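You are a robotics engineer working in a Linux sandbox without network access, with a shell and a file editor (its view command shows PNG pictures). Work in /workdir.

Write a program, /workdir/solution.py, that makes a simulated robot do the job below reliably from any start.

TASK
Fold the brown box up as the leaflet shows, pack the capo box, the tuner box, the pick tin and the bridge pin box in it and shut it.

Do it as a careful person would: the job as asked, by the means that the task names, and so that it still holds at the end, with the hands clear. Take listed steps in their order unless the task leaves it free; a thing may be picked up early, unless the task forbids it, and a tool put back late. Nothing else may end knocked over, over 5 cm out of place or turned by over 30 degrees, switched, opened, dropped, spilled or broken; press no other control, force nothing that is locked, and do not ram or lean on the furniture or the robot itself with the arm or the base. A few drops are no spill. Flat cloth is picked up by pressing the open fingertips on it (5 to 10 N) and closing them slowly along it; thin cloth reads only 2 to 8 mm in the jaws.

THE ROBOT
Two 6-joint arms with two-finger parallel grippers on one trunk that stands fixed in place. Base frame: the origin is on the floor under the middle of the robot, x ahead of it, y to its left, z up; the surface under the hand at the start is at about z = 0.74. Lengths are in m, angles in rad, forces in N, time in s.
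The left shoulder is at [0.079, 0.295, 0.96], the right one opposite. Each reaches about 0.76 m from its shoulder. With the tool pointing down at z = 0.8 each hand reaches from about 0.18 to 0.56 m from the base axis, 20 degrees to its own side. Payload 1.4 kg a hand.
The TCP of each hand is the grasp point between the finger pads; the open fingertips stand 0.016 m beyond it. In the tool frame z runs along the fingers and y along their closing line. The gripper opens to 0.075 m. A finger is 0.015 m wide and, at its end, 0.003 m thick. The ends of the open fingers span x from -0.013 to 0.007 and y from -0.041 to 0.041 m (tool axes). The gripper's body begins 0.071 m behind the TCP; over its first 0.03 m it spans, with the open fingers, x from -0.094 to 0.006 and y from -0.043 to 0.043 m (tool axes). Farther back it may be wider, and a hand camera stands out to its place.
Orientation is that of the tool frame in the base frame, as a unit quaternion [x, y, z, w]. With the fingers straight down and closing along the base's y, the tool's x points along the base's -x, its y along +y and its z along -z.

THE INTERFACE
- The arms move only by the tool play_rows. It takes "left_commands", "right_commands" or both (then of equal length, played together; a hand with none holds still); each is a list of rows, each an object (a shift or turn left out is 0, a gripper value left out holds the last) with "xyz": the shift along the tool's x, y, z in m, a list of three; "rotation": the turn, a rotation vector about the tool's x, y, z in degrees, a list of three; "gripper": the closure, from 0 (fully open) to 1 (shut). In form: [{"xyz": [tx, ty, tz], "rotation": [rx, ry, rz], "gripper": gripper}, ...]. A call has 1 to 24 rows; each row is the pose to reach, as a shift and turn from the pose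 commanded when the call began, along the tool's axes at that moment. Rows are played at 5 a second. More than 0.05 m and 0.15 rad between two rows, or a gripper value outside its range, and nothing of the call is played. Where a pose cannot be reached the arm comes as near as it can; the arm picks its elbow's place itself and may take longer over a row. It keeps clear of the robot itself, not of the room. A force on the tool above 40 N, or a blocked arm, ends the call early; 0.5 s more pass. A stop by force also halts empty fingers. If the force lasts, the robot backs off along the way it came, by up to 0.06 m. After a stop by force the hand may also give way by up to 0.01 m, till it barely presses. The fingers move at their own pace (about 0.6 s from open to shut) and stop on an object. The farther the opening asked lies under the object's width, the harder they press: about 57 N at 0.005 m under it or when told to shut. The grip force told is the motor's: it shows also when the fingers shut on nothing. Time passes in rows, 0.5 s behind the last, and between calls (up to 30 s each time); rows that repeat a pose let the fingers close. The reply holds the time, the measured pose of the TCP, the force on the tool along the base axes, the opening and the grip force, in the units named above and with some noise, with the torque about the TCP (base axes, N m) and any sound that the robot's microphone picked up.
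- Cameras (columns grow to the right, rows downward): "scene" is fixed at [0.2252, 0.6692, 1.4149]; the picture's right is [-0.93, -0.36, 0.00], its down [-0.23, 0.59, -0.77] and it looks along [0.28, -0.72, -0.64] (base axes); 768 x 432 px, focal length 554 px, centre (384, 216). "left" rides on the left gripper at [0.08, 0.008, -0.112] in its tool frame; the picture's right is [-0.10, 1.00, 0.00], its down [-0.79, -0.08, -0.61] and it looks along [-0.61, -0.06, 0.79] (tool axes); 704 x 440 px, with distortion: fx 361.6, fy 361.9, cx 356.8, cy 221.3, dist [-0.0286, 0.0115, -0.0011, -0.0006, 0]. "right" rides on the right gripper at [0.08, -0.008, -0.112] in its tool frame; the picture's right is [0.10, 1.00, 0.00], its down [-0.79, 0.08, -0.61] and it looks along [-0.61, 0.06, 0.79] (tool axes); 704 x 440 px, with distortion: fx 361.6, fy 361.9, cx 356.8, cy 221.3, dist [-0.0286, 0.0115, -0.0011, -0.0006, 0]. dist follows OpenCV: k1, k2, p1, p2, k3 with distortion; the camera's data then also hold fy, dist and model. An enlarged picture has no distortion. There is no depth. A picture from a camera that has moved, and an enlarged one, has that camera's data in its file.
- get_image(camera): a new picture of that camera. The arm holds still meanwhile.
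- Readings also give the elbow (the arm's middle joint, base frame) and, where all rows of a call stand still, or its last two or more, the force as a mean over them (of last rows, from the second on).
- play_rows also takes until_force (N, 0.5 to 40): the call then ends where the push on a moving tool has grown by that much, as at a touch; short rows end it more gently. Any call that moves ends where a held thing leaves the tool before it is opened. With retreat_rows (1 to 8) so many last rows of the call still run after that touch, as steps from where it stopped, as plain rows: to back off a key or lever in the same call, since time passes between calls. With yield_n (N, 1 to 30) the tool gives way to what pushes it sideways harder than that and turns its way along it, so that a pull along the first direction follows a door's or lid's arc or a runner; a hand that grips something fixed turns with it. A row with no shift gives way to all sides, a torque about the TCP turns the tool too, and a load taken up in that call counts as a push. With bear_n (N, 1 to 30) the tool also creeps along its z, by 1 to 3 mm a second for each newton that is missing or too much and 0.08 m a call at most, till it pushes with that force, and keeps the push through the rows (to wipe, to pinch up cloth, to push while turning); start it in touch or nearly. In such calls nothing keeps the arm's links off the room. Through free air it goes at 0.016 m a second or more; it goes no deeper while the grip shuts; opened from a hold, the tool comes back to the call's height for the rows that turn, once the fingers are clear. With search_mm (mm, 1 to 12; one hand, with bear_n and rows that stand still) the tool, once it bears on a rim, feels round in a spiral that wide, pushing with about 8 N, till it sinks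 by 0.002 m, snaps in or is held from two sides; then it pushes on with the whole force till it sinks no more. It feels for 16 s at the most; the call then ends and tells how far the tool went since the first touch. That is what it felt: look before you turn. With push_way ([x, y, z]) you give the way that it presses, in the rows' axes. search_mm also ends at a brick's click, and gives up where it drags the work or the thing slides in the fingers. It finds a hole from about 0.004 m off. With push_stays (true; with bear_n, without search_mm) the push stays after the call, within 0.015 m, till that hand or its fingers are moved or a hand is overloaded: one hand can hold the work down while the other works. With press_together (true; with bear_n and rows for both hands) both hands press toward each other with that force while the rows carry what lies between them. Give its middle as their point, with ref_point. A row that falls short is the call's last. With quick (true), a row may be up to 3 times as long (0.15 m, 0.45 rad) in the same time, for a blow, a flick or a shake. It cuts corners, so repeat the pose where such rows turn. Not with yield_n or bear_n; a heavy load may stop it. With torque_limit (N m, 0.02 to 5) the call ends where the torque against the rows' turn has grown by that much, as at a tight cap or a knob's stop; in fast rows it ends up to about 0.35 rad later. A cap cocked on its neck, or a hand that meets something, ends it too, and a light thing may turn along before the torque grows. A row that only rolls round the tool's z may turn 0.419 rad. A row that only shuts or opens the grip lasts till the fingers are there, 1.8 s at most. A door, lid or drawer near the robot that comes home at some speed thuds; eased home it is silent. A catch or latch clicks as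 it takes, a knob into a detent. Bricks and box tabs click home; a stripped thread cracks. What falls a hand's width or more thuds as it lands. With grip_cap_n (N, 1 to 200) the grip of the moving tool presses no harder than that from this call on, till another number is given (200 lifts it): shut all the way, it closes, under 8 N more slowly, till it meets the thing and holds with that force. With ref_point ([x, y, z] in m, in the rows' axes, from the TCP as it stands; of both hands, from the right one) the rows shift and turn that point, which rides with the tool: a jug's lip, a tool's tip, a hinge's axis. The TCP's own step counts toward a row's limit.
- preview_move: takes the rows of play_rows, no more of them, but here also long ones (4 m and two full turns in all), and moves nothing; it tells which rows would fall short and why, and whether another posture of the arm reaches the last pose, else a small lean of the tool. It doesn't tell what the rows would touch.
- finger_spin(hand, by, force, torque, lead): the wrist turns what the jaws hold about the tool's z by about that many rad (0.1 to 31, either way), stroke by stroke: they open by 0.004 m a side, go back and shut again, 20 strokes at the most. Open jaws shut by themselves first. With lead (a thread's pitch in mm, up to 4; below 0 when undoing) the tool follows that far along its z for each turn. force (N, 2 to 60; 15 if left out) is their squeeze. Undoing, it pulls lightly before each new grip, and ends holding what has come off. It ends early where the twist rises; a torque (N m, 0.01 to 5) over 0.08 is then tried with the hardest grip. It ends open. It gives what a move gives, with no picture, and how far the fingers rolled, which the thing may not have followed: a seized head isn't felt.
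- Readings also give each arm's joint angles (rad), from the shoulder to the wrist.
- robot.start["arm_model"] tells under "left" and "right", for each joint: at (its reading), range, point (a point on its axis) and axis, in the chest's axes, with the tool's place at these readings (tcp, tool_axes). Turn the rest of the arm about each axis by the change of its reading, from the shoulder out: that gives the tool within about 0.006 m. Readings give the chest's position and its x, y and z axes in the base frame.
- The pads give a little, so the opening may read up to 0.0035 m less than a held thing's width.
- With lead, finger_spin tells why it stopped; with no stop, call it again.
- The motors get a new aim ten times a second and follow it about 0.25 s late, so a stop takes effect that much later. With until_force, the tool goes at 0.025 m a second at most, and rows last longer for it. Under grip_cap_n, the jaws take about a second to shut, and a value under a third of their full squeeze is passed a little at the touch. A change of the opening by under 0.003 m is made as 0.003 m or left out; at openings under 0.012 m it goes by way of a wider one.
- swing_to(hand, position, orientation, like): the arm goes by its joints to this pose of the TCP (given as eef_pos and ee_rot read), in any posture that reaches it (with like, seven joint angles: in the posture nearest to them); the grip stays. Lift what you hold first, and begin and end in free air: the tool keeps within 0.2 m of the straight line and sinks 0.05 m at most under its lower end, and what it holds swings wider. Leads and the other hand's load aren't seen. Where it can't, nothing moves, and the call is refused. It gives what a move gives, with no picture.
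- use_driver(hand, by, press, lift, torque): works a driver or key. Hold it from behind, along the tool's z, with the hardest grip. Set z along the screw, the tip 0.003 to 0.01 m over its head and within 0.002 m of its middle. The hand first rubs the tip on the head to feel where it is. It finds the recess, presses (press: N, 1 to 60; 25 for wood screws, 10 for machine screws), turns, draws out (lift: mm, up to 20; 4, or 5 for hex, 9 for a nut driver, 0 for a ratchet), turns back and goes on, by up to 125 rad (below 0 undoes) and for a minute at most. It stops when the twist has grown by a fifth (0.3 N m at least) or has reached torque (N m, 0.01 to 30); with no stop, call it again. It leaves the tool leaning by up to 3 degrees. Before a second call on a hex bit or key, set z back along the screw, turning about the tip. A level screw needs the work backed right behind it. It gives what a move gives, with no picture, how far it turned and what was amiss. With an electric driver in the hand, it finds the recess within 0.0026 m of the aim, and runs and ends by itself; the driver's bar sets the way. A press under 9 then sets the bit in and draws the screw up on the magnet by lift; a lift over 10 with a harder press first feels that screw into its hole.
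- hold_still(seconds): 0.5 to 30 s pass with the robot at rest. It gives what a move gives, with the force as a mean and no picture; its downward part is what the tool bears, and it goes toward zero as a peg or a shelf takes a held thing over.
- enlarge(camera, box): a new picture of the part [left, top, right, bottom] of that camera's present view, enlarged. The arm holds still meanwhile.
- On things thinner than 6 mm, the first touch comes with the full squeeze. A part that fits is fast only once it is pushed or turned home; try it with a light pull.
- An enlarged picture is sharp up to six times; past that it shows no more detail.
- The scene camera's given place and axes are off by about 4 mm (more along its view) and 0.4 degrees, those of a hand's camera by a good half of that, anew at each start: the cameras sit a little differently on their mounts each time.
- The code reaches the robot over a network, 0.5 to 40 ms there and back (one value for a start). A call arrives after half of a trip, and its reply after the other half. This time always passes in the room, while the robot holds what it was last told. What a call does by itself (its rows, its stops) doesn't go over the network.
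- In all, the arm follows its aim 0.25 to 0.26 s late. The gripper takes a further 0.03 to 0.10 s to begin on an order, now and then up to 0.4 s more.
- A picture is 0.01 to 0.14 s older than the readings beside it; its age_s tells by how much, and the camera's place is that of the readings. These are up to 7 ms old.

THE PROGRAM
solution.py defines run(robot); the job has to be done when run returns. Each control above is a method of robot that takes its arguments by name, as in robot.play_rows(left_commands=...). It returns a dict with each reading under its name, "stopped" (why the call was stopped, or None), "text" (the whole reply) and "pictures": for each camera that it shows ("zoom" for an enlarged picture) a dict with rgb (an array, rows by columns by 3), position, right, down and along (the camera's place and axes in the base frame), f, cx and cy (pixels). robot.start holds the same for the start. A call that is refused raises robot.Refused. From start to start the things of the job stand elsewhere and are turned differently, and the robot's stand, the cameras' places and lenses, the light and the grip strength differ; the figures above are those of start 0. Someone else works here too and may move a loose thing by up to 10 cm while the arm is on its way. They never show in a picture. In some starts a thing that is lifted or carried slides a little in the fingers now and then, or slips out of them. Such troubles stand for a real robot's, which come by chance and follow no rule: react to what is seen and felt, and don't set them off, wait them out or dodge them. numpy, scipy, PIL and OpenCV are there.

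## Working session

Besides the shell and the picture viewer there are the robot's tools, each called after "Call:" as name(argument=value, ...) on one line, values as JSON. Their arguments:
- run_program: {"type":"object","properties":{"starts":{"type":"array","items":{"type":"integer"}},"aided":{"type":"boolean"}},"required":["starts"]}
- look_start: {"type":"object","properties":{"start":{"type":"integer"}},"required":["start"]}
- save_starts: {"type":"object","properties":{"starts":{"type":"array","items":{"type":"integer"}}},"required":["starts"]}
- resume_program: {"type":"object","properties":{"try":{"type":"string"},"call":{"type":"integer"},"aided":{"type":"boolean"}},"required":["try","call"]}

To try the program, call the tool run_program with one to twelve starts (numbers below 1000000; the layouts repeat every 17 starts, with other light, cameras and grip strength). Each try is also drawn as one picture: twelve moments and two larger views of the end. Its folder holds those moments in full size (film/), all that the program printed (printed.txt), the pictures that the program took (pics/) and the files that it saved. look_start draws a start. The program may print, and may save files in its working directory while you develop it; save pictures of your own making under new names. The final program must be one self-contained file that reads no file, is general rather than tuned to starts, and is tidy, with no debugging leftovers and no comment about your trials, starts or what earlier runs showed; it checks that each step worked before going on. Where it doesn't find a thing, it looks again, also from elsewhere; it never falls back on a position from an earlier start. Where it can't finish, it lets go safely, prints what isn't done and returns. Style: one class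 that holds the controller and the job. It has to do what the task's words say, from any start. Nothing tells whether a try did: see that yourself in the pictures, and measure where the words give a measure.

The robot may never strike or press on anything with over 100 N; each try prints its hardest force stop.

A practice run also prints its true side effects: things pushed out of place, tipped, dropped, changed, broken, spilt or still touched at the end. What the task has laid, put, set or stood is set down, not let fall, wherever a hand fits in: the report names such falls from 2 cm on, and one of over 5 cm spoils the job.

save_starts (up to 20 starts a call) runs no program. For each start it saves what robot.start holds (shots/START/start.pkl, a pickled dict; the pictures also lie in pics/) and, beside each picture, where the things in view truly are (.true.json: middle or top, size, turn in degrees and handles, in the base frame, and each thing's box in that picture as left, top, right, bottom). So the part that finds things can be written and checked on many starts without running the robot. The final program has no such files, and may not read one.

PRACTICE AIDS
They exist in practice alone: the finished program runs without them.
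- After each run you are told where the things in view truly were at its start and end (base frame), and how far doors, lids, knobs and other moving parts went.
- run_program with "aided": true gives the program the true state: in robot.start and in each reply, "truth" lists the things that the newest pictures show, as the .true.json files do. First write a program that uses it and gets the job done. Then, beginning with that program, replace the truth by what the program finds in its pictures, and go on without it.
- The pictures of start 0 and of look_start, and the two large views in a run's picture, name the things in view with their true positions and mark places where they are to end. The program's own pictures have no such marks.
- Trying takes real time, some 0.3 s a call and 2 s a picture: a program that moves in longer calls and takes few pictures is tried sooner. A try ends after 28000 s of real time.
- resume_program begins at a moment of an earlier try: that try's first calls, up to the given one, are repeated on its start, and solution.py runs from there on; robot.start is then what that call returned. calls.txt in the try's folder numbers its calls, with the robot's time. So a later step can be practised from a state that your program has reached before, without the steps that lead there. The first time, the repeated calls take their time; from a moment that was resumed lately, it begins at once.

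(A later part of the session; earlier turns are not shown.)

```bash
cd /workdir; cat fin/3class.py
```

```text
class BoxPacker:
    def __init__(self, robot):
        self.robot, self.last = robot, robot.start
        self.command = {s: links(s, self.joints(s))[-1] for s in HAND}
        self.mount = {s: inv(self.command[s]) @ camera_pose(self.last["pictures"][HAND[s]]) for s in HAND}
        self.errors = {s: np.zeros(15) for s in HAND}  # of the joints (6), the camera's mount (6) and the shoulder's place (3)
        self.goal, self.push = dict(self.command), {s: np.zeros(6) for s in HAND}
        self.gap = {s: self.opening(s) for s in HAND}
        self.box, self.folds, self.worked = lying(0.4, 0, 0), dict.fromkeys(CREASES, 0.0), ()
        self.clicks, self.lifted = 0, {}  # lifted: where a hand can set down what it carries
        self.stages = ["tray_steps", "lid_steps", "packing_steps", "shutting_steps"]
        self.views, self.things, self.tries, self.table_edge = [], {}, [], 0

    # ------------------------------------------------------------------------------------- the arms
    def joints(self, s):
        return np.delete(np.array(self.last[HAND[s] + "_joint angles"]), 2)

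    def opening(self, s):
        return 1000 * self.last[HAND[s] + "_finger_gap"]

    def lag(self, s):
        return joints_for(s, self.command[s])[0] - self.joints(s)

    def posture(self, s):
        """The joint angles with their flex and play."""
        return self.joints(s) + FLEX * torques(s, self.joints(s))[0] - PLAY * np.tanh(self.lag(s) / 0.003)

    def tool(self, s):
        """Where the tool truly is."""
        return corrected(s, self.posture(s), self.errors[s])

    def motors(self, s, t):
        """The joint readings at which the tool truly has this pose, and their margin."""
        q, margin = joints_for(s, pose(-self.errors[s][12:]) @ t)
        return q - self.errors[s][:6] - FLEX * torques(s, q)[0], margin

    def placed(self, s, t):
        return self.box @ mirrored(s, t)

    def local(self, s, t):
        return mirrored(s, inv(self.box) @ t)

    def here(self, s):
        return self.local(s, self.goal[s])

    def call(self, control, **arguments):
        try:
            reply = getattr(self.robot, control)(**arguments)
        except self.robot.Refused as refusal:
            raise RuntimeError(refusal)
        self.last = {**self.last, **reply}
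        self.clicks += reply["text"].partition("heard")[2].count("click")
        return reply

    def rows(self, s, commands):
        steps = [between(self.command[s], t) for t in commands]
        return [{"xyz": step[:3].tolist(), "rotation": np.degrees(step[3:]).tolist()} for step in steps]

    def play(self, rows, gaps):
        """Plays poses and openings. Card may slide out of the jaws; any other stop is trouble."""
        while any(rows.values()):
            rows, gaps = self.in_short_rows(rows, gaps)
            commands = {s: self.rows(s, rows[s][:24]) for s in rows}
            for s in gaps:
                for row, gap in zip(commands[s], gaps[s]):
                    row["gripper"] = float(np.clip(1 - gap / OPEN, 0, 1))
            reply, played = self.call("play_rows", **{HAND[s] + "_commands": commands[s] for s in rows}), 24
            self.command.update({s: rows[s][:24][-1] for s in rows})
            if reply["stopped"] or "short by" in reply["text"]:
                self.command = {s: links(s, self.joints(s))[-1] for s in HAND}
                if self.lifted or "left the tool" not in (reply["stopped"] or ""):
                    raise RuntimeError(reply["stopped"] or "a pose was out of reach")
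                played, count = int(reply["stopped"].split()[3]) - 1, len(next(iter(rows.values())))
                rows = {s: rows.get(s) or [self.aim(s, self.goal[s], self.push[s])] * count for s in HAND}
                gaps = {s: gaps.get(s) or [self.gap[s]] * count for s in HAND}
            rows, gaps = ({s: values[played:] for s, values in table.items()} for table in (rows, gaps))

    def in_short_rows(self, rows, gaps):
        """Halves the steps that are too long for one row."""
        k = 0
        while k < len(next(iter(rows.values()))):
            before = {s: rows[s][k - 1] if k else self.command[s] for s in rows}
            if max(max(np.linalg.norm(between(before[s], rows[s][k]).reshape(2, 3), axis=1) / (0.048, 0.147)) for s in rows) < 1:
                k += 1
                continue
            for s in rows:
                rows[s].insert(k, blend(before[s], rows[s][k], 0.5))
            for values in gaps.values():
                values.insert(k, values[max(k - 1, 0)])
        return rows, gaps

    def aim(self, s, t, push, lead=0):
        """The command that brings the soft arm to a pose and makes it push there; lead gets moving joints over their friction."""
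        q = self.motors(s, t)[0]
        weight, load = torques(s, q, push)
        if push.any():
            load *= STRAIN / max(STRAIN, np.linalg.norm(between(links(s, q)[-1], links(s, q + load / GAIN)[-1])[:3]))
        return within(s, q + load / GAIN + SAG[0] + SAG[1] * weight + lead * (0.9 * (STICK[0] + STICK[1] * abs(weight)) + PLAY))

    def move(self, s, mine, others=(), step=15, swing=0.09, rest=0):
        """Leads this hand and the other through way points (box frame), by at most step (mm) and swing (rad) a row."""
        paths = {hand: list(path) for hand, path in ((s, mine), (-s, others)) if len(path)}
        legs, states = max(map(len, paths.values())), {}
        for hand, path in paths.items():
            states[hand] = [(self.goal[hand], self.push[hand], self.gap[hand])]
            for point in path + [to()] * (legs - len(path)):
                goal, push, gap = point if isinstance(point, tuple) else to(point)
                if push is not None:
                    push = (np.r_[push, 0, 0, 0][:6] * (1, hand, 1, hand, 1, hand)).reshape(2, 3) @ self.box[:3, :3].T
                new = (None if goal is None else self.placed(hand, goal), None if push is None else push.ravel(), gap)
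                states[hand].append(tuple(old if value is None else value for old, value in zip(states[hand][-1], new)))
        counts = np.ones(legs)
        for hand, path in states.items():
            for k, (a, b) in enumerate(zip(path, path[1:])):
                shift, angle = np.linalg.norm(between(a[0], b[0]).reshape(2, 3), axis=1)
                elbows = [max(0.55, self.motors(hand, state[0])[0][2]) for state in (a, b)]  # a stretched arm must go slowly
                counts[k] = max(counts[k], 1000 * shift / step, angle / swing, np.linalg.norm(a[1] - b[1]) / 2, abs(a[2] - b[2]) / 25,
                                np.ptp(elbows) / np.interp(min(elbows), (0.6, 1.2), (0.05, 0.25)))
        rows, gaps = {}, {}
        for hand, path in states.items():
            rows[hand], openings, before, lead = [], [], self.joints(hand), np.zeros(6)
            for a, b, count in zip(path, path[1:], np.ceil(counts - 1e-6)):
                for share in np.arange(1, count + 1) / count:
                    goal, push = blend(a[0], b[0], share), a[1] + share * (b[1] - a[1])
                    q = self.motors(hand, goal)[0]
                    moving = abs(q - before) > 0.0015
                    lead, before = np.where(moving, np.sign(q - before), lead / 2), np.where(moving, q, before)
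                    rows[hand].append(self.aim(hand, goal, push, lead))
                    openings.append(a[2] + share * (b[2] - a[2]))
            rows[hand] += [self.aim(hand, goal, push, 0.6 * lead)] * rest
            if any(state[2] != self.gap[hand] for state in path):
                gaps[hand] = openings + openings[-1:] * rest
            self.goal[hand], self.push[hand], self.gap[hand] = path[-1]
        self.play(rows, gaps)

    def way(self, s, t, count=0):
        """Poses (box frame) by which a hand gets to another one, turning all its joints evenly."""
        start, end = (joints_for(s, goal)[0] for goal in (self.goal[s], self.placed(s, t)))
        return [self.local(s, links(s, q)[-1]) for q in np.linspace(start, end, 1 + (count or 1 + int(max(abs(end - start)) / 0.4)))[1:]]

    def travel(self, s, mine, others=None):
        """Goes through free air to a way point for this hand and one for the other."""
        points = {hand: point if isinstance(point, tuple) else to(point) for hand, point in ((s, mine), (-s, others)) if point is not None}
        self.move(s, *([to(t, SLACK, gap) for t in self.way(hand, goal, 4 * (len(points) - 1))] for hand, (goal, _, gap) in points.items()),
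                  step=35, swing=0.14, rest=1)

    def reaches(self, s, path):
        """Whether the robot would lead a hand through these poses, with a little room to spare toward its body."""
        commands = [self.aim(s, moved(self.placed(s, t), u=-5), np.zeros(6)) for t in self.way(s, path[0]) + path[1:]]
        return "short by" not in self.call("preview_move", **{HAND[s] + "_commands": self.rows(s, commands)})["text"]

    def swing(self, s, t):
        """Sends an arm by its joints to a pose (box frame), whatever it was told before."""
        command = self.aim(s, self.placed(s, t), np.zeros(6))
        self.call("swing_to", hand=HAND[s], position=command[:3, 3].tolist(), orientation=Rotation.from_matrix(command[:3, :3]).as_quat().tolist(),
                  like=np.insert(joints_for(s, command)[0], 2, 0).tolist())
        self.command[s], self.goal[s], self.push[s] = command, self.placed(s, t), np.zeros(6)

    def settle(self, *hands):
        """Coaxes free hands to within a millimetre of their goals."""
        for _ in range(5):
            rows = {}
            for s in hands:
                if np.linalg.norm(carry(self.tool(s), TIP) - carry(self.goal[s], TIP)) > 0.001:
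                    off, weight = self.motors(s, self.goal[s])[0] - self.motors(s, self.tool(s))[0], torques(s, self.joints(s))[0]
                    edge = np.sign(off) * (SAG[0] + SAG[1] * weight) + 0.85 * (STICK[0] + STICK[1] * abs(weight))
                    lead = np.sign(off) * np.maximum(edge, np.sign(off) * self.lag(s))
                    rows[s] = [within(s, self.joints(s) + np.where(abs(off) > 0.001, off + lead, self.lag(s)))]
            self.play(rows, {})

    def grip(self, s, what=None, thickness=0, force=200):
        """Shuts the jaws with at most that force, and makes sure that they hold something that thick (mm)."""
        self.call("play_rows", grip_cap_n=force, **{HAND[s] + "_commands": [{"gripper": 1.0}] * 2})
        self.gap[s] = 0
        if what:
            self.holds(s, what, thickness)

    def holds(self, s, what, thickness):
        if not max(1, thickness - 4.5) < self.opening(s) < thickness + 4:
            raise RuntimeError(f"the {what} is not in the {HAND[s]} hand")

    def let_go(self):
        """Slackens both hands; each then sets down what it carries, opens, and draws back, or else sideways, out of the work."""
        lifted, self.lifted = self.lifted, {}
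        for s in HAND:
            self.goal[s], self.push[s], self.gap[s] = self.tool(s), np.zeros(6), self.opening(s)
        with suppress(RuntimeError):
            self.move(1, [to(), to()], [to(), to()])
        stuck = sorted(HAND, key=lambda hand: (hand in lifted, -self.goal[hand][2, 3]))
        for s in stuck * 2:
            if s not in stuck:
                continue
            with suppress(RuntimeError):
                if s in lifted and self.opening(s) > 1:
                    place = lifted.pop(s)
                    self.move(s, [moved(place, z=1000 * max(0, (self.here(s) - place)[2, 3])), place], rest=1)
            self.goal[s] = self.tool(s)
            back = drawn_back(self.here(s), 55)
            if carry(self.placed(s, back), hand_points(self.gap[s] + 24))[:, 0].min() < BODY:
                back = moved(self.here(s), v=90, z=5)
            with suppress(RuntimeError):
                self.move(s, [to(gap=min(OPEN, self.gap[s] + 24)), to(), to(), back, moved(back, v=20, z=40)])
                self.travel(s, self.lookout(s))
                stuck.remove(s)
        for s in HAND:
            with suppress(RuntimeError):
                self.swing(s, self.lookout(s))

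    # ---------------------------------------------------------------------------------- the cameras
    def view(self, s):
        """A new picture of a hand's camera (0: the scene's), with the arms blanked out."""
        name = HAND.get(s, "scene")
        picture = self.call("get_image", camera=name)["pictures"][name]
        view = view_of(picture, self.tool(s) @ nudged(self.mount[s], self.errors[s][6:12]) if s else camera_pose(picture))
        for hand in HAND:
            tool = self.tool(hand)
            for (a, b), radius in zip(*shell(hand, joints_for(hand, tool)[0], self.opening(hand))):
                for point in np.linspace(a, b, 12):
                    depth = carry(inv(view["pose"]), point)[2]
                    if depth > 1.5 * radius + 0.01:
                        spot = np.clip(pixels(view, point), -4000, 4000).astype(int).tolist()
                        cv2.circle(view["free"], spot, int(view["focal"][0] * radius / depth) + 3, 0, -1)
            for finger in (1, -1):
                points = carry(tool, finger_points(self.opening(hand), (finger,)))
                if carry(inv(view["pose"]), points)[:, 2].min() > 0.02:
                    fill(view["free"], hull(pixels(view, points)), 0)
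        for kind in ("card", "bare", "other"):
            view[kind] *= view["free"]
        return view

    def calibrate(self):
        """Learns each arm's joint errors and camera mount from views of the flat blank and from touches on it."""
        self.box = lying(0, 0, 0)
        for s in HAND:
            self.swing(s, at((220, 430, 220), lean(10, 10, 20)))
        x, y, yaw, _ = find_blank(self.view(0))
        flat, spread = panel_frames(np.eye(4), {}), np.repeat([0.05, 0.002, 0.005, 0.006], [6, 3, 3, 3])
        blank, sights, touches, numbers = np.array([x, y, yaw]), [], [], np.zeros(33)

        def meaning(numbers):
            return lying(*blank + numbers[:3] * (0.05, 0.05, 5)), dict(zip(HAND, numbers[3:].reshape(2, -1) * spread))

        def errors(numbers):
            box, arms = meaning(numbers)
            return np.concatenate([weight @ between(box @ seen, corrected(s, q, arms[s]) @ nudged(self.mount[s], arms[s][6:12]))
                                   for s, q, seen, weight in sights]
                                  + [[(carry(corrected(s, q, arms[s]), finger_points(0))[:, 2].min() - TOUCH) / 0.0006 for s, q in touches], numbers])
        for s in HAND:
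            for u, v, *leaning in CALIBRATION:
                self.travel(s, to(viewing((420 + u, 500 * s * y + v, 0), lean(*leaning), 300), gap=0))
                view = self.view(s)
                guess = inv(lying(*find_blank(view)[:3])) @ view["pose"]
                scale = np.repeat([0.03, 0.08], 3)
                step, sureness, (found, sought) = fitted(lambda n: ([{**view, "pose": nudged(guess, n)}], flat), np.zeros(6), scale, (24, 16, 8, 4, 2))
< truncated lines 257-612 >
...0, 15), OPEN, -1, clear)
        stop, first = against("front", {"front": 90}, (-104, 0), lean(22, 35, 90)), behind(self.fold("back"), self.fold("lid"), 8)
        self.travel(s, to(moved(first, u=-5, v=140, z=10), gap=OPEN), to(moved(stop, u=-20, z=60), gap=0))
        self.move(s, [first], [moved(stop, u=-8), stop], step=20)
        self.settle(-s)
        self.move(s, [behind(48, 45), behind(55, 50), behind(63, 55)], rest=1)
        for back, lid, force in ((75, 48, 2), (90, 44, 5), (90, 62, 5)):
            self.move(s, [to(straddling(back, lid), (-force, 0, -1))], [to(push=(force, 0, 0))], rest=1)
        self.move(s, [to(push=(0, 0, -1))], [to(push=SLACK), moved(stop, u=-12, z=20), moved(on_tuck(62, 55, 10), u=-20, z=10), on_tuck(62, 55, 10)])
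        self.settle(-s)
        for lid, tuck, held in ((62, 70, 62), (62, 90, 62), (62, 102, 62), (71, 100, 68), (79, 96, 76)):
            push = 0.11 * (tuck - 55) * inward("tuck", {"back": 90, "lid": lid, "tuck": tuck})
            self.move(-s, [to(on_tuck(lid, tuck), push)], [to(straddling(90, held), (-push[0], 0, -1))], rest=1)
        self.move(-s, [to(push=SLACK), moved(self.here(-s), u=-20, z=40)], [to(push=(0, 0, -2))])
        self.move(-s, [on_lid(74, 8), to(on_lid(82), (0, 0, -3)), to(on_lid(89), (0, 0, -3))], [to(push=SLACK), moved(self.here(s), z=20)], rest=2)
        self.move(-s, [to(push=SLACK), on_lid(90, 50)], [moved(self.here(s), v=30, z=50)])
        self.expect(back=89, lid=91, tuck=88)

    # -------------------------------------------------------------------------------------- packing
    def survey(self, s, x, y, side):
        """A picture of the table round a spot, from the hand's own side."""
        bearing, reach = np.degrees(np.arctan2(s * y - 0.3, x - 0.06)), np.hypot(x - 0.06, s * y - 0.3)
        axes = rot("z", bearing) @ lean(side, np.interp(reach, (0.25, 0.4, 0.65), (-10, 8, 35)), 90)
        self.travel(s, to(self.local(s, lying(0, 0, 0) @ mirrored(s, viewing((1000 * x, 1000 * s * y, 0), axes, 380))), gap=OPEN), self.lookout(-s, 36))
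        return self.view(s)

    def find(self, name):
        """Searches for a thing, first where it was last seen; gives the hand that is over it, and its picture."""
        def hints():
            if name in self.things:
                yield self.things[name][0][:2, 3]
            for view in (*self.views, None):
                misfit, place, _ = find_thing(view or self.view(0), name)
                if misfit < 6:
                    yield place[:2, 3]
            yield from ((x, s * y) for x, y in ((0.4, 0.2), (0.4, 0.33), (0.58, 0.22), (0.25, 0.08)) for s in HAND)
        for spot in hints():
            for side in (-12, 6):
                s = 1 if carry(inv(self.box), (*spot, TABLE))[1] > 0 else -1
                view = self.survey(s, *spot, side)
                misfit, place, size = find_thing(view, name)
                if misfit < 1.8 and np.linalg.norm(place[:2, 3] - spot) < 0.06:
                    self.things[name] = place, size
                    return s, view
                if misfit > 12:
                    break
                spot = place[:2, 3]
        raise RuntimeError(f"the {name} is not to be found")

    def slots(self, s, name):
        """Places in the box for a thing, and what speaks against each."""
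        size, own = self.things[name][1], THINGS[name][3]
        for row, side, flip in [(row, side, flip) for row in ROWS for side in (s, -s) for flip in (90, -90)]:
            slot = self.box @ pose(np.array([row, side * (68 - size[0] / 2), 2 * HALF]) / 1000, rot("z", flip))
            room = hull(block(slot, np.add(size, (0, 8, 0)))[:, :2] * 1000)
            under = [other[1][2] for key, other in self.things.items()
                     if key != name and cv2.intersectConvexConvex(room, hull(block(*other)[:, :2] * 1000))[0] > 20]
            yield moved(slot, z=max(under, default=0)), 0.05 * (row != own) + 0.1 * (side != s) + 0.25 * bool(under)

    def in_the_way(self, t, gap):
        """How many points of a hand would be in the box's walls or lid."""
        points, count = carry(t, hand_points(gap)), 0
        for frame, corners in zip(panel_frames(self.box, self.folds)[1:], OUTLINES[1:]):
            local = carry(inv(frame), points) * 1000
            count += (inside(corners, local) & (abs(local[:, 2] - HALF) < 4)).sum()
        return count

    def plan(self, s, name, views):
        """The best way to take a thing and set it in, if there is one: the tool's pose on the thing, the width held, the thing's place to be."""
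        (place, size), plans, slots = self.things[name], [], list(self.slots(s, name))

        def ease(t, heights):
            angles, margins = zip(*(joints_for(s, moved(t, z=z)) for z in heights))
            return min(*margins, *(1.9 - abs(q[5]) for q in angles), 0.3)
        for quarter, tilt in [(quarter, tilt) for quarter in range(4) for tilt in range(0, 36, 5) if size[1 - quarter % 2] < 64]:
            width = size[1 - quarter % 2]
            hold = at((0, 0, size[2] / 2 + tilt / 18), rot("z", 90 * quarter) @ lean(0, tilt), (0.0005, 0, 0.009))
            reach = min(ease(place @ hold, (0, 40)), ease(drawn_back(place @ hold, 70), (0,)))
            if reach > 0:
                points = carry(place @ hold, hand_points(width + 14))
                points = points[(points[:, 2] < TABLE + 0.075) & (abs(carry(inv(place), points)[:, :2]) > np.add(size[:2], 8) / 2000).any(1)]
                cost = 0.003 * cluttered(views, points).sum() + 0.03 * self.in_the_way(place @ hold, OPEN) + 0.08 * (quarter % 2) + tilt / 1000
                plans += [(min(reach, ease(slot @ hold, (0, 60))) - cost - against_it - 0.03 * self.in_the_way(slot @ hold, width + 5), hold, width, slot)
                          for slot, against_it in slots if ease(slot @ hold, (0, 60)) > 0]
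        for merit, hold, width, slot in sorted(plans, key=lambda plan: -plan[0]):
            take, put = self.local(s, place @ hold), self.local(s, slot @ hold)
            if merit > 0.1 - 0.25 * self.tries.count(self.tries[-1]) and self.reaches(s, [drawn_back(take, 70), take, *self.route(s, take, put), put]):
                return hold, width, slot

    def route(self, s, take, put):
        """Poses that lift a thing, carry it low round the box's corner, turn it beside the box and bring it over its place."""
        spin = (joints_for(s, self.placed(s, put))[0] - joints_for(s, self.placed(s, take))[0]) @ (-1, 0, 0, 0, 0, 1)
        angle = rotvec(put[:3, :3] @ take[:3, :3].T)[2]
        angle += 2 * np.pi * np.round((spin - angle) / (2 * np.pi))
        corner, beside = moved(take, v=max(0, 165 - 1000 * take[1, 3]), z=30)[:3, 3], np.array([-0.015, 0.175, put[2, 3] + 0.03])
        low = [pose(corner + min(1, share) * (beside - corner), turn((0, 0, max(0, share - 0.5) * angle)) @ take[:3, :3]) for share in np.linspace(0, 1.5, 7)]
        return [moved(take, z=30), *low, moved(low[-1], z=28), moved(put, z=58)]

    def draw_near(self, s, name):
        """Slides a thing under a fingertip toward the room beside the box."""
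        place, size = self.things[name]
        middle = 1000 * self.local(s, place)[:3, 3] + (0, 0, size[2])
        way = (np.array([0, 185, size[2]]) - middle) * (middle[1] > 130, 1, 0)
        shoulder = 1000 * self.local(s, pose((0.06, 0.3 * s, 0)))[:2, 3] - middle[:2]
        u, v = shoulder / np.linalg.norm(shoulder) * np.interp(np.linalg.norm(shoulder), (400, 680), (5, 48))
        axes = lean(v, -u - np.interp(place[0, 3], (BODY, BODY + 0.09), (28, 0)), 90)
        self.travel(s, to(at(middle + (0, 0, 60), axes), gap=0))
        self.move(s, [at(middle + (0, 0, 10), axes), to(at(middle, axes), (0, 0, -5))], rest=1)
        end = middle + way * min(1, 90 / np.linalg.norm(way))
        self.move(s, [at(end, axes), to(), to(push=SLACK), at(end + (0, 0, 70), axes)], step=10)
        self.things[name] = pose(self.placed(s, pose(end / 1000))[:3, 3] * (1, 1, 0) + (0, 0, TABLE), place[:3, :3]), size

    def pack(self, name):
        """Takes a thing, carries it low to the box, sets it down on the floor and looks that it lies there."""
        s, view = self.find(name)
        plan = self.plan(s, name, [view, *self.views])
        if not plan:
            return self.draw_near(s, name)
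        (hold, width, slot), before = plan, self.things[name][0]
        self.travel(s, drawn_back(self.local(s, before @ hold), 70))
        misfit, place, size = find_thing(self.view(s), name)
        if misfit < 2.5:
            place = place @ pose(r=rot("z", 180 * (place[:3, 0] @ before[:3, 0] < 0)))
            self.things[name] = place, size
        if misfit >= 2.5 or max(abs(place_of(inv(before) @ place)) / (0.012, 0.012, 12)) > 1:
            raise RuntimeError(f"the {name} is not where it was")
        take, put = self.local(s, place @ hold), self.local(s, slot @ hold)
        self.move(s, [to(drawn_back(take, 28), gap=width + 14)], step=20)
        self.settle(s)
        self.move(s, [take], step=10, rest=1)
        self.grip(s, name, width, force=25)
        self.lifted = {s: take}
        lift, *route = self.route(s, take, put)
        self.move(s, [lift])
        self.holds(s, name, width)
        self.move(s, route, step=22, swing=0.12)
        self.settle(s)
        self.lifted = {s: put}
        self.holds(s, name, width)
        self.move(s, [moved(put, z=10), to(put, (0, 0, -1.5))], step=10, rest=1)
        self.lifted = {}
        self.move(s, [to(push=SLACK), to(gap=width + 6), to(), to(), drawn_back(put, 25), moved(drawn_back(put, 25), z=70)], step=12)
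        self.things[name] = slot, size
        self.inspect(s)

    def inspect(self, s):
        """Looks into the box; what is not seen there is not packed."""
        self.travel(s, to(at((0, 30, 135), lean(0, 8, 90)), gap=OPEN))
        view = self.view(s)
        for name in [name for name in self.things if self.packed(name)]:
            misfit, place, size = find_thing(view, name)
            self.things[name] = place, size
            if misfit > 8:
                del self.things[name]

    def packed(self, name):
        if name not in self.things:
            return False
        corners = 1000 * carry(inv(self.box), block(*self.things[name]))
        return bool(np.all((corners[:, :2] > (-55, -80)) & (corners[:, :2] < (64, 80))))

    # -------------------------------------------------------------------------------------- the job
    def tray_steps(self):
        """Steps in their order: name, whether it is seen to be done, the creases that it works, and the way to do it."""
        fold, s = self.fold, self.nearer_hand()
        flat = max(fold("side", 1), fold("side", -1)) < 9
        first = s if flat else max(HAND, key=lambda hand: fold("side", hand))
        rolled, ears = self.clicks > 0 or fold("front") > 75 and fold("top") + fold("inner") > 115, "side fear bear"
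        yield "drawing the blank out", not flat or self.under_body() < 0, "", self.slide_blank, self.under_body() + 10
        for hand in (first, -first):
            name = f"the {HAND[hand]} side"  # a wall that went far enough has bent its ears back
            firm = abs(fold("fear", hand)) + abs(fold("bear", hand)) > 36 or self.tries.count(name) > 1
            yield name, rolled or firm and fold("side", hand) > 68, ears, self.fold_side, hand
        yield "placing the box", rolled or self.placed_well("placing the box"), "side", self.shift, s
        for hand in (-first, first):
            yield f"the {HAND[hand]} ears", rolled or min(fold("fear", hand), fold("bear", hand), fold("side", hand) - 12) > 68, ears, self.fold_ears, hand
        yield "creasing the ends", rolled or (fold("top") + fold("inner") > 45 and fold("front") > 13), "side back front top inner", self.crease_ends, s
        yield "the front wall", rolled, "front top inner", self.roll_front, -s
        yield "the tabs", self.clicks > 0, "front top inner", self.latch, -s

    def lid_steps(self):
        fold, s = self.fold, self.nearer_hand()
        yield "placing the tray", self.placed_well("placing the tray"), "", self.shift, s
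        yield "the lid", fold("back") > 30 and fold("lid") > 28, "back lid", self.raise_lid, -s
        for hand in HAND:
            yield f"the {HAND[hand]} wing", fold("wing", hand) > 84, "back lid wing", self.fold_wing, hand
        yield "the tuck", fold("tuck") > 32, "back lid tuck", self.fold_tuck, -s
        yield "squaring the front wall", "squaring the front wall" in self.tries[-1:], "", self.square_front, s

    def packing_steps(self):
        yield "placing the open box", self.things or self.placed_well("placing the open box"), "", self.shift, self.nearer_hand()
        for name in THINGS:
            yield f"packing the {name}", self.packed(name), "", self.pack, name

    def shutting_steps(self):
        back, lid = self.fold("back"), self.fold("lid")
        yield "shutting the lid", back > 80 and back + lid > 172, "back lid wing tuck", self.shut, -self.nearer_hand()

    def nearer_hand(self):
        return 1 if self.box[1, 3] > 0 else -1

    def placed_well(self, name):
        """Whether another place would be little better; the more so if the box has just been placed."""
        return self.station()[1] < (120 if name in self.tries[-1:] else 40 if name in self.tries else 12)

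    def again(self):
        """Whether the present step has been tried before."""
        return self.tries[-1] in self.tries[:-1]

    def attempt(self, name, step, *arguments):
        """Runs a step; on trouble both hands let go."""
        try:
            step(*arguments)
            return True
        except RuntimeError as trouble:
            print(f"Trouble with {name}: {trouble}")
            self.let_go()
            return False

    def work(self):
        """Goes through the stages; within each it always does the first step that is not seen to be done."""
        self.look()
        while self.stages:
            todo = [step for step in getattr(self, self.stages[0])() if not step[1]]
            if not todo:
                self.stages.pop(0)
                continue
            name, _, creases, step, argument = todo[0]
            if self.tries.count(name) > 5:
                raise RuntimeError(f"{name} failed again and again")
            self.tries.append(name)
            self.worked = creases.split()
            self.attempt(name, step, argument)
            self.look()

    def run(self):
        try:
            if not any(self.attempt("the calibration", self.calibrate) for _ in range(3)):
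                raise RuntimeError("the arms could not be calibrated")
            self.work()
            print("The box is folded, packed and shut.")
        except RuntimeError as trouble:
            print(f"Gave up: {trouble}. Not done:", ", ".join(step[0] for stage in self.stages for step in getattr(self, stage)() if not step[1]))


def run(robot):
    BoxPacker(robot).run()
```

```bash
cd /workdir; sed -n 255,440p fin/3class.py
```

```text
                scale = np.repeat([0.03, 0.08], 3)
                step, sureness, (found, sought) = fitted(lambda n: ([{**view, "pose": nudged(guess, n)}], flat), np.zeros(6), scale, (24, 16, 8, 4, 2))
                if found.sum() > max(60, 0.7 * sought.sum()):
                    doubt = np.linalg.inv(sureness) * np.outer(scale, scale) + np.diag(np.repeat([0.0006, 0.002], 3) ** 2)
                    sights.append((s, self.posture(s), nudged(guess, step), np.linalg.inv(np.linalg.cholesky(doubt))))
                    numbers = least_squares(errors, numbers, loss="soft_l1", f_scale=2).x
                    self.errors = meaning(numbers)[1]
            self.travel(s, at((220, 430, 220), lean(10, 10, 20)))
        good = np.linalg.norm(errors(numbers)[:-33].reshape(-1, 6), axis=1) < 7
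        if any(sum(ok for ok, sight in zip(good, sights) if sight[0] == s) < 6 for s in HAND):
            raise RuntimeError("the views of the blank do not agree")
        self.box = meaning(numbers)[0]
        for axes in (lean(45, 12), lean(20, 5, 90)):
            spot = at((400 - 1000 * self.box[0, 3], 60, 0), axes)
            self.travel(1, *[to(moved(spot, z=50), gap=0)] * 2)
            self.move(1, *[[moved(spot, z=15), to(spot, (0, 0, -3))]] * 2, step=10, rest=2)
            touches += [(s, self.posture(s)) for s in HAND]
            self.move(1, *[[to(moved(spot, z=15), SLACK), moved(spot, z=50)]] * 2, step=20)
        self.box, self.errors = meaning(least_squares(errors, numbers, loss="soft_l1", f_scale=2).x)
        # The views hardly tell how far ahead it all lies; on that the motors' readings are taken at their word.
        ahead = np.mean([links(s, self.joints(s))[-1][0, 3] - self.tool(s)[0, 3] for s in HAND]) - 0.002
        for s in HAND:
            self.errors[s][12] += ahead
            self.goal[s] = self.tool(s)
        self.box[0, 3] += ahead
        self.table_edge = self.box[0, 3] - 0.165

    def lookout(self, s, side=22, far=380):
        """A pose from which a hand sees the whole box."""
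        middle = 1000 * carry(self.box, (0.03, 0, 0)) * (1, s, 0)
        return self.local(s, lying(0, 0, 0) @ mirrored(s, viewing((np.clip(middle[0], 370, 480), middle[1] + 20, 15), lean(side, 10, 60), far)))

    def look(self):
        """Finds the box and the angles of its creases anew, starting from what they are believed to be."""
        for side, far in ((22, 380), (10, 420), (32, 420)):
            self.travel(1, *(to(self.lookout(s, side, far), gap=0) for s in HAND))
            views = [self.view(s) for s in HAND]
            belief = np.r_[place_of(self.box), [self.folds[crease] for crease in CREASES]]
            lost = far > 380
            loose = np.array([int(name in self.worked or lost and (not self.clicks or name in "back lid wing tuck")) for name, _ in CREASES])

            def frames(numbers):
                return panel_frames(lying(*numbers[:3]), dict(zip(CREASES, numbers[3:])))

            def score(numbers):
                return covered(views, frames(numbers)) - 0.5 * abs(numbers - belief)[3:].sum()
            places = belief[:3] + np.mgrid[-3:4, -3:4, -3:4].reshape(3, -1).T * (0.04, 0.04, 20) if lost else [belief[:3]]
            rough = max(places, key=lambda place: score(np.r_[place, belief[3:]]))
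            rough = searched(lambda place: score(np.r_[place, belief[3:]]), rough, (0.015, 0.015, 5), [[]] * 3)
            rough = searched(score, np.r_[rough, belief[3:]], np.r_[0.005, 0.005, 2, 6 * loose], [[]] * 3 + [[0, 20, 45, 70, 90] * k for k in loose])
            numbers, _, (found, sought) = fitted(
                lambda n: ([{**view, "pose": nudged(view["pose"], step)} for view, step in zip(views, n[-12:].reshape(2, 6))], frames(n)),
                np.r_[rough, np.zeros(12)], np.r_[0.005, 0.005, 2, 2 + 3 * loose, np.tile(np.repeat([0.001, 0.003], 3), 2)], (6, 4, 3, 2))
            if found.sum() > max(80, 0.7 * sought.sum()):
                self.box, self.folds, self.views = lying(*numbers[:3]), dict(zip(CREASES, numbers[3:])), views
                return
        raise RuntimeError("the box is not to be seen")

    def expect(self, s=0, **folds):
        """Notes the angles at which creases should now stand."""
        self.folds.update({(name, s if (name, s) in CREASES else 0): angle for name, angle in folds.items()})

    def fold(self, name, s=0):
        return self.folds[name, s]

    def lid_folds(self, **others):
        return {"back": self.fold("back"), "lid": self.fold("lid"), **others}

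    # -------------------------------------------------------------------------------------- folding
    def under_body(self):
        """How far (mm) the flat blank's front end reaches in under the robot's body."""
        return 1000 * (BODY - carry(self.box, [(-0.165, v, 0) for v in (-0.08, 0.08)])[:, 0].min())

    def slide_blank(self, mm):
        """Drags the flat blank away from the robot, under a fingertip of each hand; it follows them about half the way."""
        spot = moved(on_floor(4, 60), u=350 - 1000 * self.box[0, 3])
        self.travel(1, *[to(moved(spot, z=60), gap=0)] * 2)
        self.move(1, *[[moved(spot, z=10), to(spot, (0, 0, -4))]] * 2, rest=1)
        self.box = moved(self.box, u=2 * mm)
        self.move(1, *[[to(spot, (3, 0, -4))]] * 2, step=10, rest=2)
        self.move(1, *[[to(moved(spot, z=6), SLACK), moved(spot, z=50)]] * 2)
        self.box = moved(self.box, u=-mm)

    def tip_blank(self, s):
        """Pins the far side wall down and tips the blank up by its near edge: that creases the far side and lifts the near one."""
        def pin(z):
            return at((-20, 102, z), lean(33, 0, 90), CORNER)

        def tipping(tilt):
            squeeze, lift = np.interp(tilt, (0, 15), (4.5, 9)), np.interp(tilt, (0, 20), (0, 1.8))
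            return to(on_blank_edge(tilt), rot("x", tilt) @ (0, -squeeze, lift))
        if self.fold("side", -s) > 55:
            self.take_side(-s, to(on_blank_edge(0, 8, 70), gap=OPEN), 0)
            self.move(-s, [side_grip(0, 9)], swing=0.04)
            return
        self.travel(s, to(on_blank_edge(0, 8, 70), gap=OPEN), to(pin(70), gap=OPEN))
        if self.fold("side", -s) > 10:
            self.move(-s, [pin(15), pin(3), to(push=(0, 0, -22))], step=10)
            return
        self.move(s, [on_blank_edge(0, 7, 15)], [pin(15)], rest=1)
        self.settle(1, -1)
        self.move(s, [on_blank_edge(0, 4), to(push=(0, 0, -4))], [pin(3), to(push=(0, 0, -22))], step=6)
        self.move(s, [to(on_blank_edge(0), (0, -4.5, -4))], step=2, rest=1)
        self.move(s, [tipping(tilt) for tilt in (0.5, 2, 5, *range(9, 46, 4), 39, 33, 27, 21)])
        self.move(s, [to(on_blank_edge(19), SLACK), on_blank_edge(19, 25)])
        self.expect(-s, side=18)

    def fold_side(self, s):
        """Folds a side wall well past upright, so that it springs back to upright; works where along it the arms reach best."""
        middle = self.box
        self.box = middle @ pose((np.clip(0.39 - middle[0, 3], -0.04, 0.045), 0, 0))
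        try:
            self.turn_side(s)
        finally:
            self.box = middle

    def turn_side(self, s):
        def under(v, z):
            return at((0, v, z), lean(52, 12), TIP + (0, 0.013, 0))
        hold, start = [on_floor(4), to(push=(0, 0, -20))], max(34, self.fold("side", s))
        if self.fold("side", s) < (20 if self.again() else 9):
            self.tip_blank(s)
            self.move(s, [to(under(150, 50), gap=24), under(140, 12), under(116, 10)], swing=0.14)
            self.move(-s, [to(None, SLACK, max(40, self.gap[-s])), to(), moved(self.here(-s), z=50), to(on_floor(56), gap=0), *hold])
        else:
            self.travel(s, to(under(150, 80), gap=24), to(on_floor(80), gap=0))
            low = 4.5 + min(15, max(0, self.fold("side", s) - 15) / 4)
            self.move(s, [under(137, 16), under(137, low + 2)], [on_floor(13), *hold], step=20)
            self.move(s, [under(137, low)])
            self.settle(s)
            self.move(s, [under(128, low + 0.5), under(120, low + 3)], step=5)
        angles = (*np.arange(start, 95, 8), 98, 109, 120, 131, 142, 150, 157)
        self.move(s, [on_side(angle, np.interp(angle, (90, 130, 142, 157), (5, 7, 11, 23))) for angle in angles], rest=2)
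        for force in (27, 30):
            if carry(self.tool(s), TIP)[2] > TABLE + 0.0145:
                self.move(s, [on_side(157, force)], rest=2)
        self.move(s, [on_side(angle, max(0, angle - 90) / 10) for angle in (130, 115, 100, 88)] + [moved(on_side(85, 0)[0], v=15, z=30)])
        self.move(s, [moved(self.here(s), z=30)], [to(push=SLACK), on_floor(75, 40)], step=25)
        self.expect(s, side=88, **{ear: -30 for ear in ("fear", "bear") if self.fold(ear, s) < 30})

    def fold_ears(self, s):
        """Turns both ears of a side wall in, well past square, and stands the wall up again."""
        ears = [name for name in ("fear", "bear") if self.fold(name, s) < 68]
        starts = {name: min(self.fold(name, s), 40) - 18 for name in ears}
        self.travel(s, on_ear(ears[0], starts[ears[0]], 0, 10, 55) if ears else beside_wall(70, 0, 10, 55), to(on_floor(80), gap=0))
        self.move(-s, [on_floor(13), on_floor(4), to(push=(0, 0, -12))], step=25)
        for name, start in starts.items():
            self.move(s, [on_ear(name, start, 0, 10, 45), on_ear(name, start, 0, 8)], step=30, swing=0.14)
            self.move(s, [on_ear(name, angle, np.interp(angle, (-30, 20, 60, 160), (0.5, 1.5, 1.2, 1.3)))
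                          for angle in np.linspace(start + 20, 160, 10)], swing=0.14, rest=1)
            self.move(s, [on_ear(name, angle) for angle in (120, 95, 70)] + [on_ear(name, 65, up=45)], step=30, swing=0.14)
            self.expect(s, **{name: 85})
        self.move(s, [beside_wall(70, 0, 10, 40), beside_wall(70, 0, 8), beside_wall(92, 3)], step=25, swing=0.14, rest=1)
        self.move(s, [beside_wall(80, 0, 5), beside_wall(80, 0, 5, 55)], [to(), to(push=SLACK), on_floor(75, 40)], step=25)
        self.expect(s, side=87)

    def take_side(self, s, other=None, u=40):
        """Takes the box by a side wall, while the other hand goes to a way point."""
        self.travel(s, to(drawn_back(side_grip(u), 65), gap=40), other)
        self.move(s, [side_grip(u)], step=25)
        self.grip(s, "side wall", 2.8)

    def arch(self, s):
        """Lifts the box by a side wall, so that the other hand gets at the flat front end; creases the back wall against the table."""
        def arched(pitch, back=0):
            """The floor with its front raised and the back wall folded, drawn nearer, while the tuck's end rests on the table."""
            hinge, nearer = np.array([69, 0, HALF]) / 1000, 2 * pitch + (1000 * self.box[0, 3] - 382) * min(1, pitch / 32)
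            return moved(pose(hinge, rot("y", pitch)) @ pose(-hinge), u=-nearer, z=207 * np.sin(np.radians(pitch - back)))
        self.take_side(s, to(moved(drawn_back(arched(32) @ inner_grip(), 10), v=75), gap=60))
        self.box[0, 3], self.lifted = max(self.box[0, 3], ROLLING), {s: side_grip()}
        self.move(s, [arched(pitch) @ side_grip() for pitch in (10, 20, 32)], step=20, rest=1)
        self.holds(s, "side wall", 2.8)
        self.move(-s, [drawn_back(arched(32) @ inner_grip(), mm) for mm in (10, 0)], step=30, swing=0.14)
        self.grip(-s, "inner wall", 2.8)
        arch = [arched(34, 14), arched(41, 32), arched(48, 48)]
        self.move(-s, [to(t @ inner_grip(), (1, 0, 1.5)) for t in arch], [to(t @ side_grip(), (-1, 0, -4)) for t in arch], step=12, rest=1)
        lower = [(arched(pitch, pitch), top, inner) for pitch, top, inner in ((38, 11, 13), (25, 12, 35), (12, 13, 57), (0, 13, 72))]
        self.move(-s, [to(t @ inner_grip(0, top, inner), (0, 0, -2, 0, 0.3)) for t, top, inner in lower],
                  [to(t @ side_grip(), SLACK) for t, _, _ in lower], step=12)
        self.lifted = {}

    def crease_ends(self, s):
        """This hand holds a side wall; the other takes the inner wall by its faces, and creases it and the front wall."""
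        front, top, inner = (self.fold(name) for name in ("front", "top", "inner"))
        if front + top + inner < 35:
            self.arch(s)
```

```bash
cd /workdir; sed -n 440,615p fin/3class.py
```

```text
            self.arch(s)
            self.expect(back=13)
        else:
            standing = inner_grip(front, top, max(inner, 65 - front - top))
            self.take_side(s, to(drawn_back(standing, 50), gap=44))
            self.move(-s, [standing], step=20)
            self.grip(-s, "inner wall", 2.8)
        self.move(-s, [to(inner_grip(0, 12, inner), (0, 0, -8, 0, 0.2)) for inner in (80, 92, 108)], [to(push=(0, 0, -12))], rest=1)
        self.move(-s, [to(inner_grip(0, 6, 72), (0, 0, -2, 0, 0.05))]
                  + [to(inner_grip(front, 3, 61 - front / 7), 4.5 * inward("front", {"front": front})) for front in (5, 15, 30, 45, 58, 70)], rest=1)
        end = inner_grip(33, 2, 58)
        self.move(-s, [to(end, SLACK), to(gap=40), to(), drawn_back(end, 50)])
        self.move(s, [to(push=SLACK), to(gap=40), to(), drawn_back(side_grip(), 65)], [moved(self.here(-s), v=30, z=30)], step=20)
        self.expect(front=25, inner=59)

    def roll_front(self, s):
        """Raises the front wall and rolls the inner wall down over the ears; a wall that is curled already is taken from above."""
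        start, curled = max(27, self.fold("front") + 5), self.fold("top") + self.fold("inner") > 88
        below = (jaws((-50, 60), 27, 70) if curled else raising(start, 0, 8))[0]
        self.take_side(-s, to(moved(below, u=max(0, 1000 * (ROLLING - self.box[0, 3])) - 10, z=80), gap=0))
        self.box[0, 3] = max(self.box[0, 3], ROLLING)
        self.move(-s, [side_grip()])
        self.grip(s)
        if curled:
            self.move(s, [to(gap=70), moved(below, u=-5, z=25), below], [to(push=(0, -1, -12))], step=20)
            self.move(s, [jaws((-10, 65), 27, 70, (2, 0, 0))], step=10, rest=1)
            self.move(s, [jaws((-37, 57), 27, 38, (2, 0, 0))], step=10, rest=3)
        else:
            self.move(s, [moved(below, u=-10, z=12), below], step=20)
            steps = [(front, 1 + front / 17) for front in np.linspace(start + 2, 88, 5)]
            self.move(s, [raising(front, force) for front, force in steps], [to(push=(-force / 2, -1, -12)) for _, force in steps], rest=1)
            self.move(s, [raising(75, 1), raising(50), raising(40), rolling(45, 1, 57, 25, 12, clear=12)], [to(push=(0, -1, -12))], step=20)
        for step in ((52, 1, 60, 25, 12, (1, 0, 0)), (70, 2, 72, 25, 12, (2, 0, -1)), (86, 4, 88, 22, 6, (1.5, 0, -3)),
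                     (89, 8, 108, 20, 1, (1, 0, -4)), (90, 12, 125, 18, 0, (2, 0, -4)), (90, 25, 135, 12, -1, (3, 0, -4, 0, 0.05)),
                     (90, 60, 118, 4, -2, (3, 0, -3, 0, 0.08))):
            if step[0] > 88 or not curled:
                self.move(s, [rolling(*step)], rest=1)
        self.grip(s, "front wall", 10)
        self.move(-s, [to(push=SLACK), to(gap=40), to(), drawn_back(side_grip(), 65)], [to(push=(0, 0, -5))], step=20)
        self.press_tabs(s)

    def latch(self, s):
        """Takes the rolled front wall between the jaws again, to press its tabs home."""
        self.travel(s, jaws((-25, 80), 0, 65), on_top(90, v=90))
        self.move(s, [jaws((-25, 18), 0, 65), jaws((-52, 16), -3, 24)], rest=1)
        self.press_tabs(s)

    def press_tabs(self, s):
        """The other hand presses on the wall's top, while this one squeezes the inner wall's foot over the slots."""
        self.box = self.box @ pose((np.clip(carry(self.local(s, self.tool(s)), TIP)[0] + 0.0657, -0.006, 0.006), 0, 0))
        self.move(-s, [on_top(80), on_top(60)], [jaws((-59.5, 15), -3, 12.5)], step=25, swing=0.14)
        self.settle(-s)
        self.move(-s, [on_top(52, 4), on_top(49, 26)], rest=1)
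        for force in (10, 20, 35, 60):
            self.grip(s, force=force)
            self.move(-s, [to()], rest=2)
            if not self.clicks:
                self.move(s, [to(gap=15.5)], rest=3)
            if self.clicks:
                break
        self.move(s, [jaws((-45, 18), 0, 30), jaws((-25, 22), 0, 60)], [on_top(49, 8)], rest=1)
        self.move(s, [moved(jaws((-25, 80), 0, 60)[0], v=30)], [on_top(50), on_top(90, v=80)], step=20)
        self.expect(**dict(front=89, top=82, inner=97) if self.clicks else dict(front=54, top=40, inner=75))

    def take_front(self, s, other=None):
        """Holds the box down by its front wall, while the other hand goes to a way point."""
        self.travel(s, to(moved(front_grip(), z=60), gap=40), other)
        self.move(s, [front_grip()], step=20)
        self.grip(s, "front wall", 9.6, force=12)
        self.move(s, [to(push=(0, 0, -8))])

    def leave_front(self, s, others=()):
        self.move(s, [to(push=SLACK), to(gap=40), to(), to(), moved(front_grip(), z=60)], others, step=20)

    def station(self):
        """A free place nearby that suits the steps to come, with the front crease still on the table; and how much better it is."""
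        now, (low, high) = place_of(self.box), np.array(STATIONS[self.clicks > 0])
        points = np.vstack([carry(frame, points + 0.008 * ways)[::3] for frame, (points, ways) in zip(panel_frames(np.eye(4), self.folds), RIMS)])
        points = points[(points[:, 2] < 0.022) & (points[:, 0] > -0.075)]

        def merit(place):
            overhang = self.table_edge + (0.08 if self.clicks else 0.13) - place[0]
            return -((np.maximum(low - place, 0) * (2000, 300, 3) + np.maximum(place - high, 0) * (700, 300, 3)).sum()
                     + abs(place - now) @ (30, 30, 0.2) + 5000 * max(0, overhang)
                     + 3 * cluttered(self.views, carry(lying(*place), points)).sum())
        best = searched(merit, now, (0.015, 0.015, 4), [[]] * 3)
        return lying(*best), merit(best) - merit(now)

    def shift(self, s):
        """Carries the box by a side wall, just off the table, to its station."""
        goal = self.station()[0]
        self.take_side(s, u=0)
        self.move(s, [moved(side_grip(0), z=8)])
        self.box = goal
        self.move(s, [moved(side_grip(0), z=8), side_grip(0)], step=12, swing=0.06, rest=1)
        self.move(s, [to(gap=40), to(), drawn_back(side_grip(0), 65)], step=20)

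    def raise_lid(self, s):
        """Raises the back wall by the lid's wing, then creases the lid."""
        def clamp(back, lid, push, off=0):
            return to(lid_grip("lid", {"back": back, "lid": lid}, (188, 66), off=off), push)
        back, lid = self.fold("back"), max(0, self.fold("lid"))
        outside = moved(under_lid(back, lid)[0], v=40)
        self.take_front(-s, to(moved(outside, z=60), gap=32))
        self.move(s, [outside], step=25)
        self.move(s, [under_lid(back, lid)], step=12, rest=1)
        self.move(s, [under_lid(angle, lid, 1.5) for angle in np.linspace(back + 7, 88 - lid, 6)], swing=0.14, rest=1)
        self.move(s, [clamp(86 - lid, lid, None, 13), clamp(88 - lid, lid, (-1.5, 0, 0))])
        self.grip(s, "lid", 2.8)
        self.move(s, [clamp(89, 6, (-2.5, 0, 0))], rest=1)
        self.move(s, [clamp(*folds, (-1, 0, -1, 0, -0.1)) for folds in ((80, 25), (65, 50), (52, 72), (45, 94))], rest=1)
        self.move(s, [clamp(44, 48, SLACK), to(gap=40), to(), moved(clamp(44, 48, SLACK)[0], v=80)])
        self.leave_front(-s)
        self.expect(back=43, lid=47)

    def fold_wing(self, s):
        """The other hand clamps the lid; this one turns the wing in by its faces, then sweeps and pinches it flat."""
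        def wing(angle, v=104, off=0):
            return lid_grip("wing", {**upright, "wing": angle}, (188, v), 42 if off else 60, off)

        def fork(v, depth, gap, force=0):
            return to(wing(0, v, depth - gap / 2), (0, -force, 0), gap)
        spots, side, most = (((188, 140), (188, 66)), 42, 118) if self.fold("wing", -s) < 30 else (((252, 88), (221, 57)), 38, 113)
        start, upright = self.fold("wing", s), self.lid_folds(lid=max(self.fold("lid"), 90 - self.fold("back")))
        clamp = lid_grip("lid", upright, spots[1], side)
        ready, near = (pose(lid_grip("lid", self.lid_folds(), spot, side)[:3, 3], clamp[:3, :3]) for spot in spots)
        self.travel(s, to(wing(min(start, 50), 145), gap=40), to(ready, gap=30))
        self.move(-s, [near], step=20)
        self.settle(-s)
        self.grip(-s, "lid", 2.8)
        self.move(-s, [clamp])
        if start < 45:
            self.move(s, [wing(start)], step=25)
            self.grip(s, "wing", 2.8)
            self.move(s, [wing(angle) for angle in np.linspace(start, most, 6)[1:]], swing=0.14, rest=1)
            self.move(s, [wing(95), wing(68), to(gap=24), wing(68, 138)], step=20, swing=0.14)
        self.move(s, [wing(35, 145), fork(128, 20, 32), to(), fork(108, 20, 32)], step=20, swing=0.14)
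        self.settle(s)
        for *where, force in ((87, 20, 32, 4), (74, 20, 29, 8), (60, 20, 23, 9), (52, 18, 20, 6), (52, 13.1, 14.5, 1)):
            self.move(s, [fork(*where, force)], [to(push=(0, -force, 0))], step=12, rest=1)
        self.move(s, [to(wing(0, 56, 21), SLACK, 60), to(), wing(0, 125, 21)], [to(push=SLACK)], rest=1)
        self.move(-s, [near, to(gap=30), to(), ready])
        self.expect(s, wing=92)

    def fold_tuck(self, s):
        """Turns the tuck in by its faces, with the lid leaned back and under a light pull."""
        def tuck(back, lid, angle):
            return lid_grip("tuck", {"back": back, "lid": lid, "tuck": angle}, (256, 48), 62)
        back, lid, start = self.fold("back"), self.fold("lid"), self.fold("tuck")
        self.take_front(-s, to(drawn_back(tuck(back, lid, start), 45), gap=40))
        self.move(s, [tuck(back, lid, start)], step=25)
        self.grip(s, "tuck", 2.8)
        steps = ((0, 0, 20, 0), (1, 10, 50, 1.5), (2, 18, 80, 2.5), (2, 24, 112, 3))
        steps = [(tuck(back - b, lid - l, angle), pull) for b, l, angle, pull in steps if angle > start]
        self.move(s, [to(t, (0.3 * pull, 0, pull, 0, -0.2)) for t, pull in steps], [to(push=(-pull, 0, -8)) for _, pull in steps], swing=0.14, rest=1)
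        end = tuck(back, lid - 2, 60)
        self.move(s, [to(tuck(back - 1, lid - 12, 85), (0, 0, 1.5)), to(end, SLACK), to(gap=24), drawn_back(end, 45)],
                  [to(push=(-1, 0, -8)), to(push=(0, 0, -8))], step=20, swing=0.14)
        self.leave_front(-s, [moved(self.here(s), v=30)])
        self.expect(tuck=50)

    def square_front(self, s):
        """Presses the rolled front wall's top down square, now that no hand needs to hold it any more."""
        self.travel(s, on_top(90, v=8))
        self.move(s, [on_top(60, v=8)], step=25)
        self.settle(s)
        self.move(s, [on_top(52, 4, 8), on_top(49, 26, 8), to(push=(9, -4, -30))], rest=2)
        self.move(s, [on_top(50, v=8), on_top(90, v=8)])

    def shut(self, s):
        """This hand brings back wall and lid over; the other stops the box, guides the tuck in and presses the lid down."""
        def behind(back, lid, clear=0):
            return against("lid", {"back": back, "lid": lid}, (178, -12), lean(57, 0, 15), OPEN, -1, clear)
        stop, first = against("front", {"front": 90}, (-104, 0), lean(22, 35, 90)), behind(self.fold("back"), self.fold("lid"), 8)
        self.travel(s, to(moved(first, u=-5, v=140, z=10), gap=OPEN), to(moved(stop, u=-20, z=60), gap=0))
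        self.move(s, [first], [moved(stop, u=-8), stop], step=20)
```

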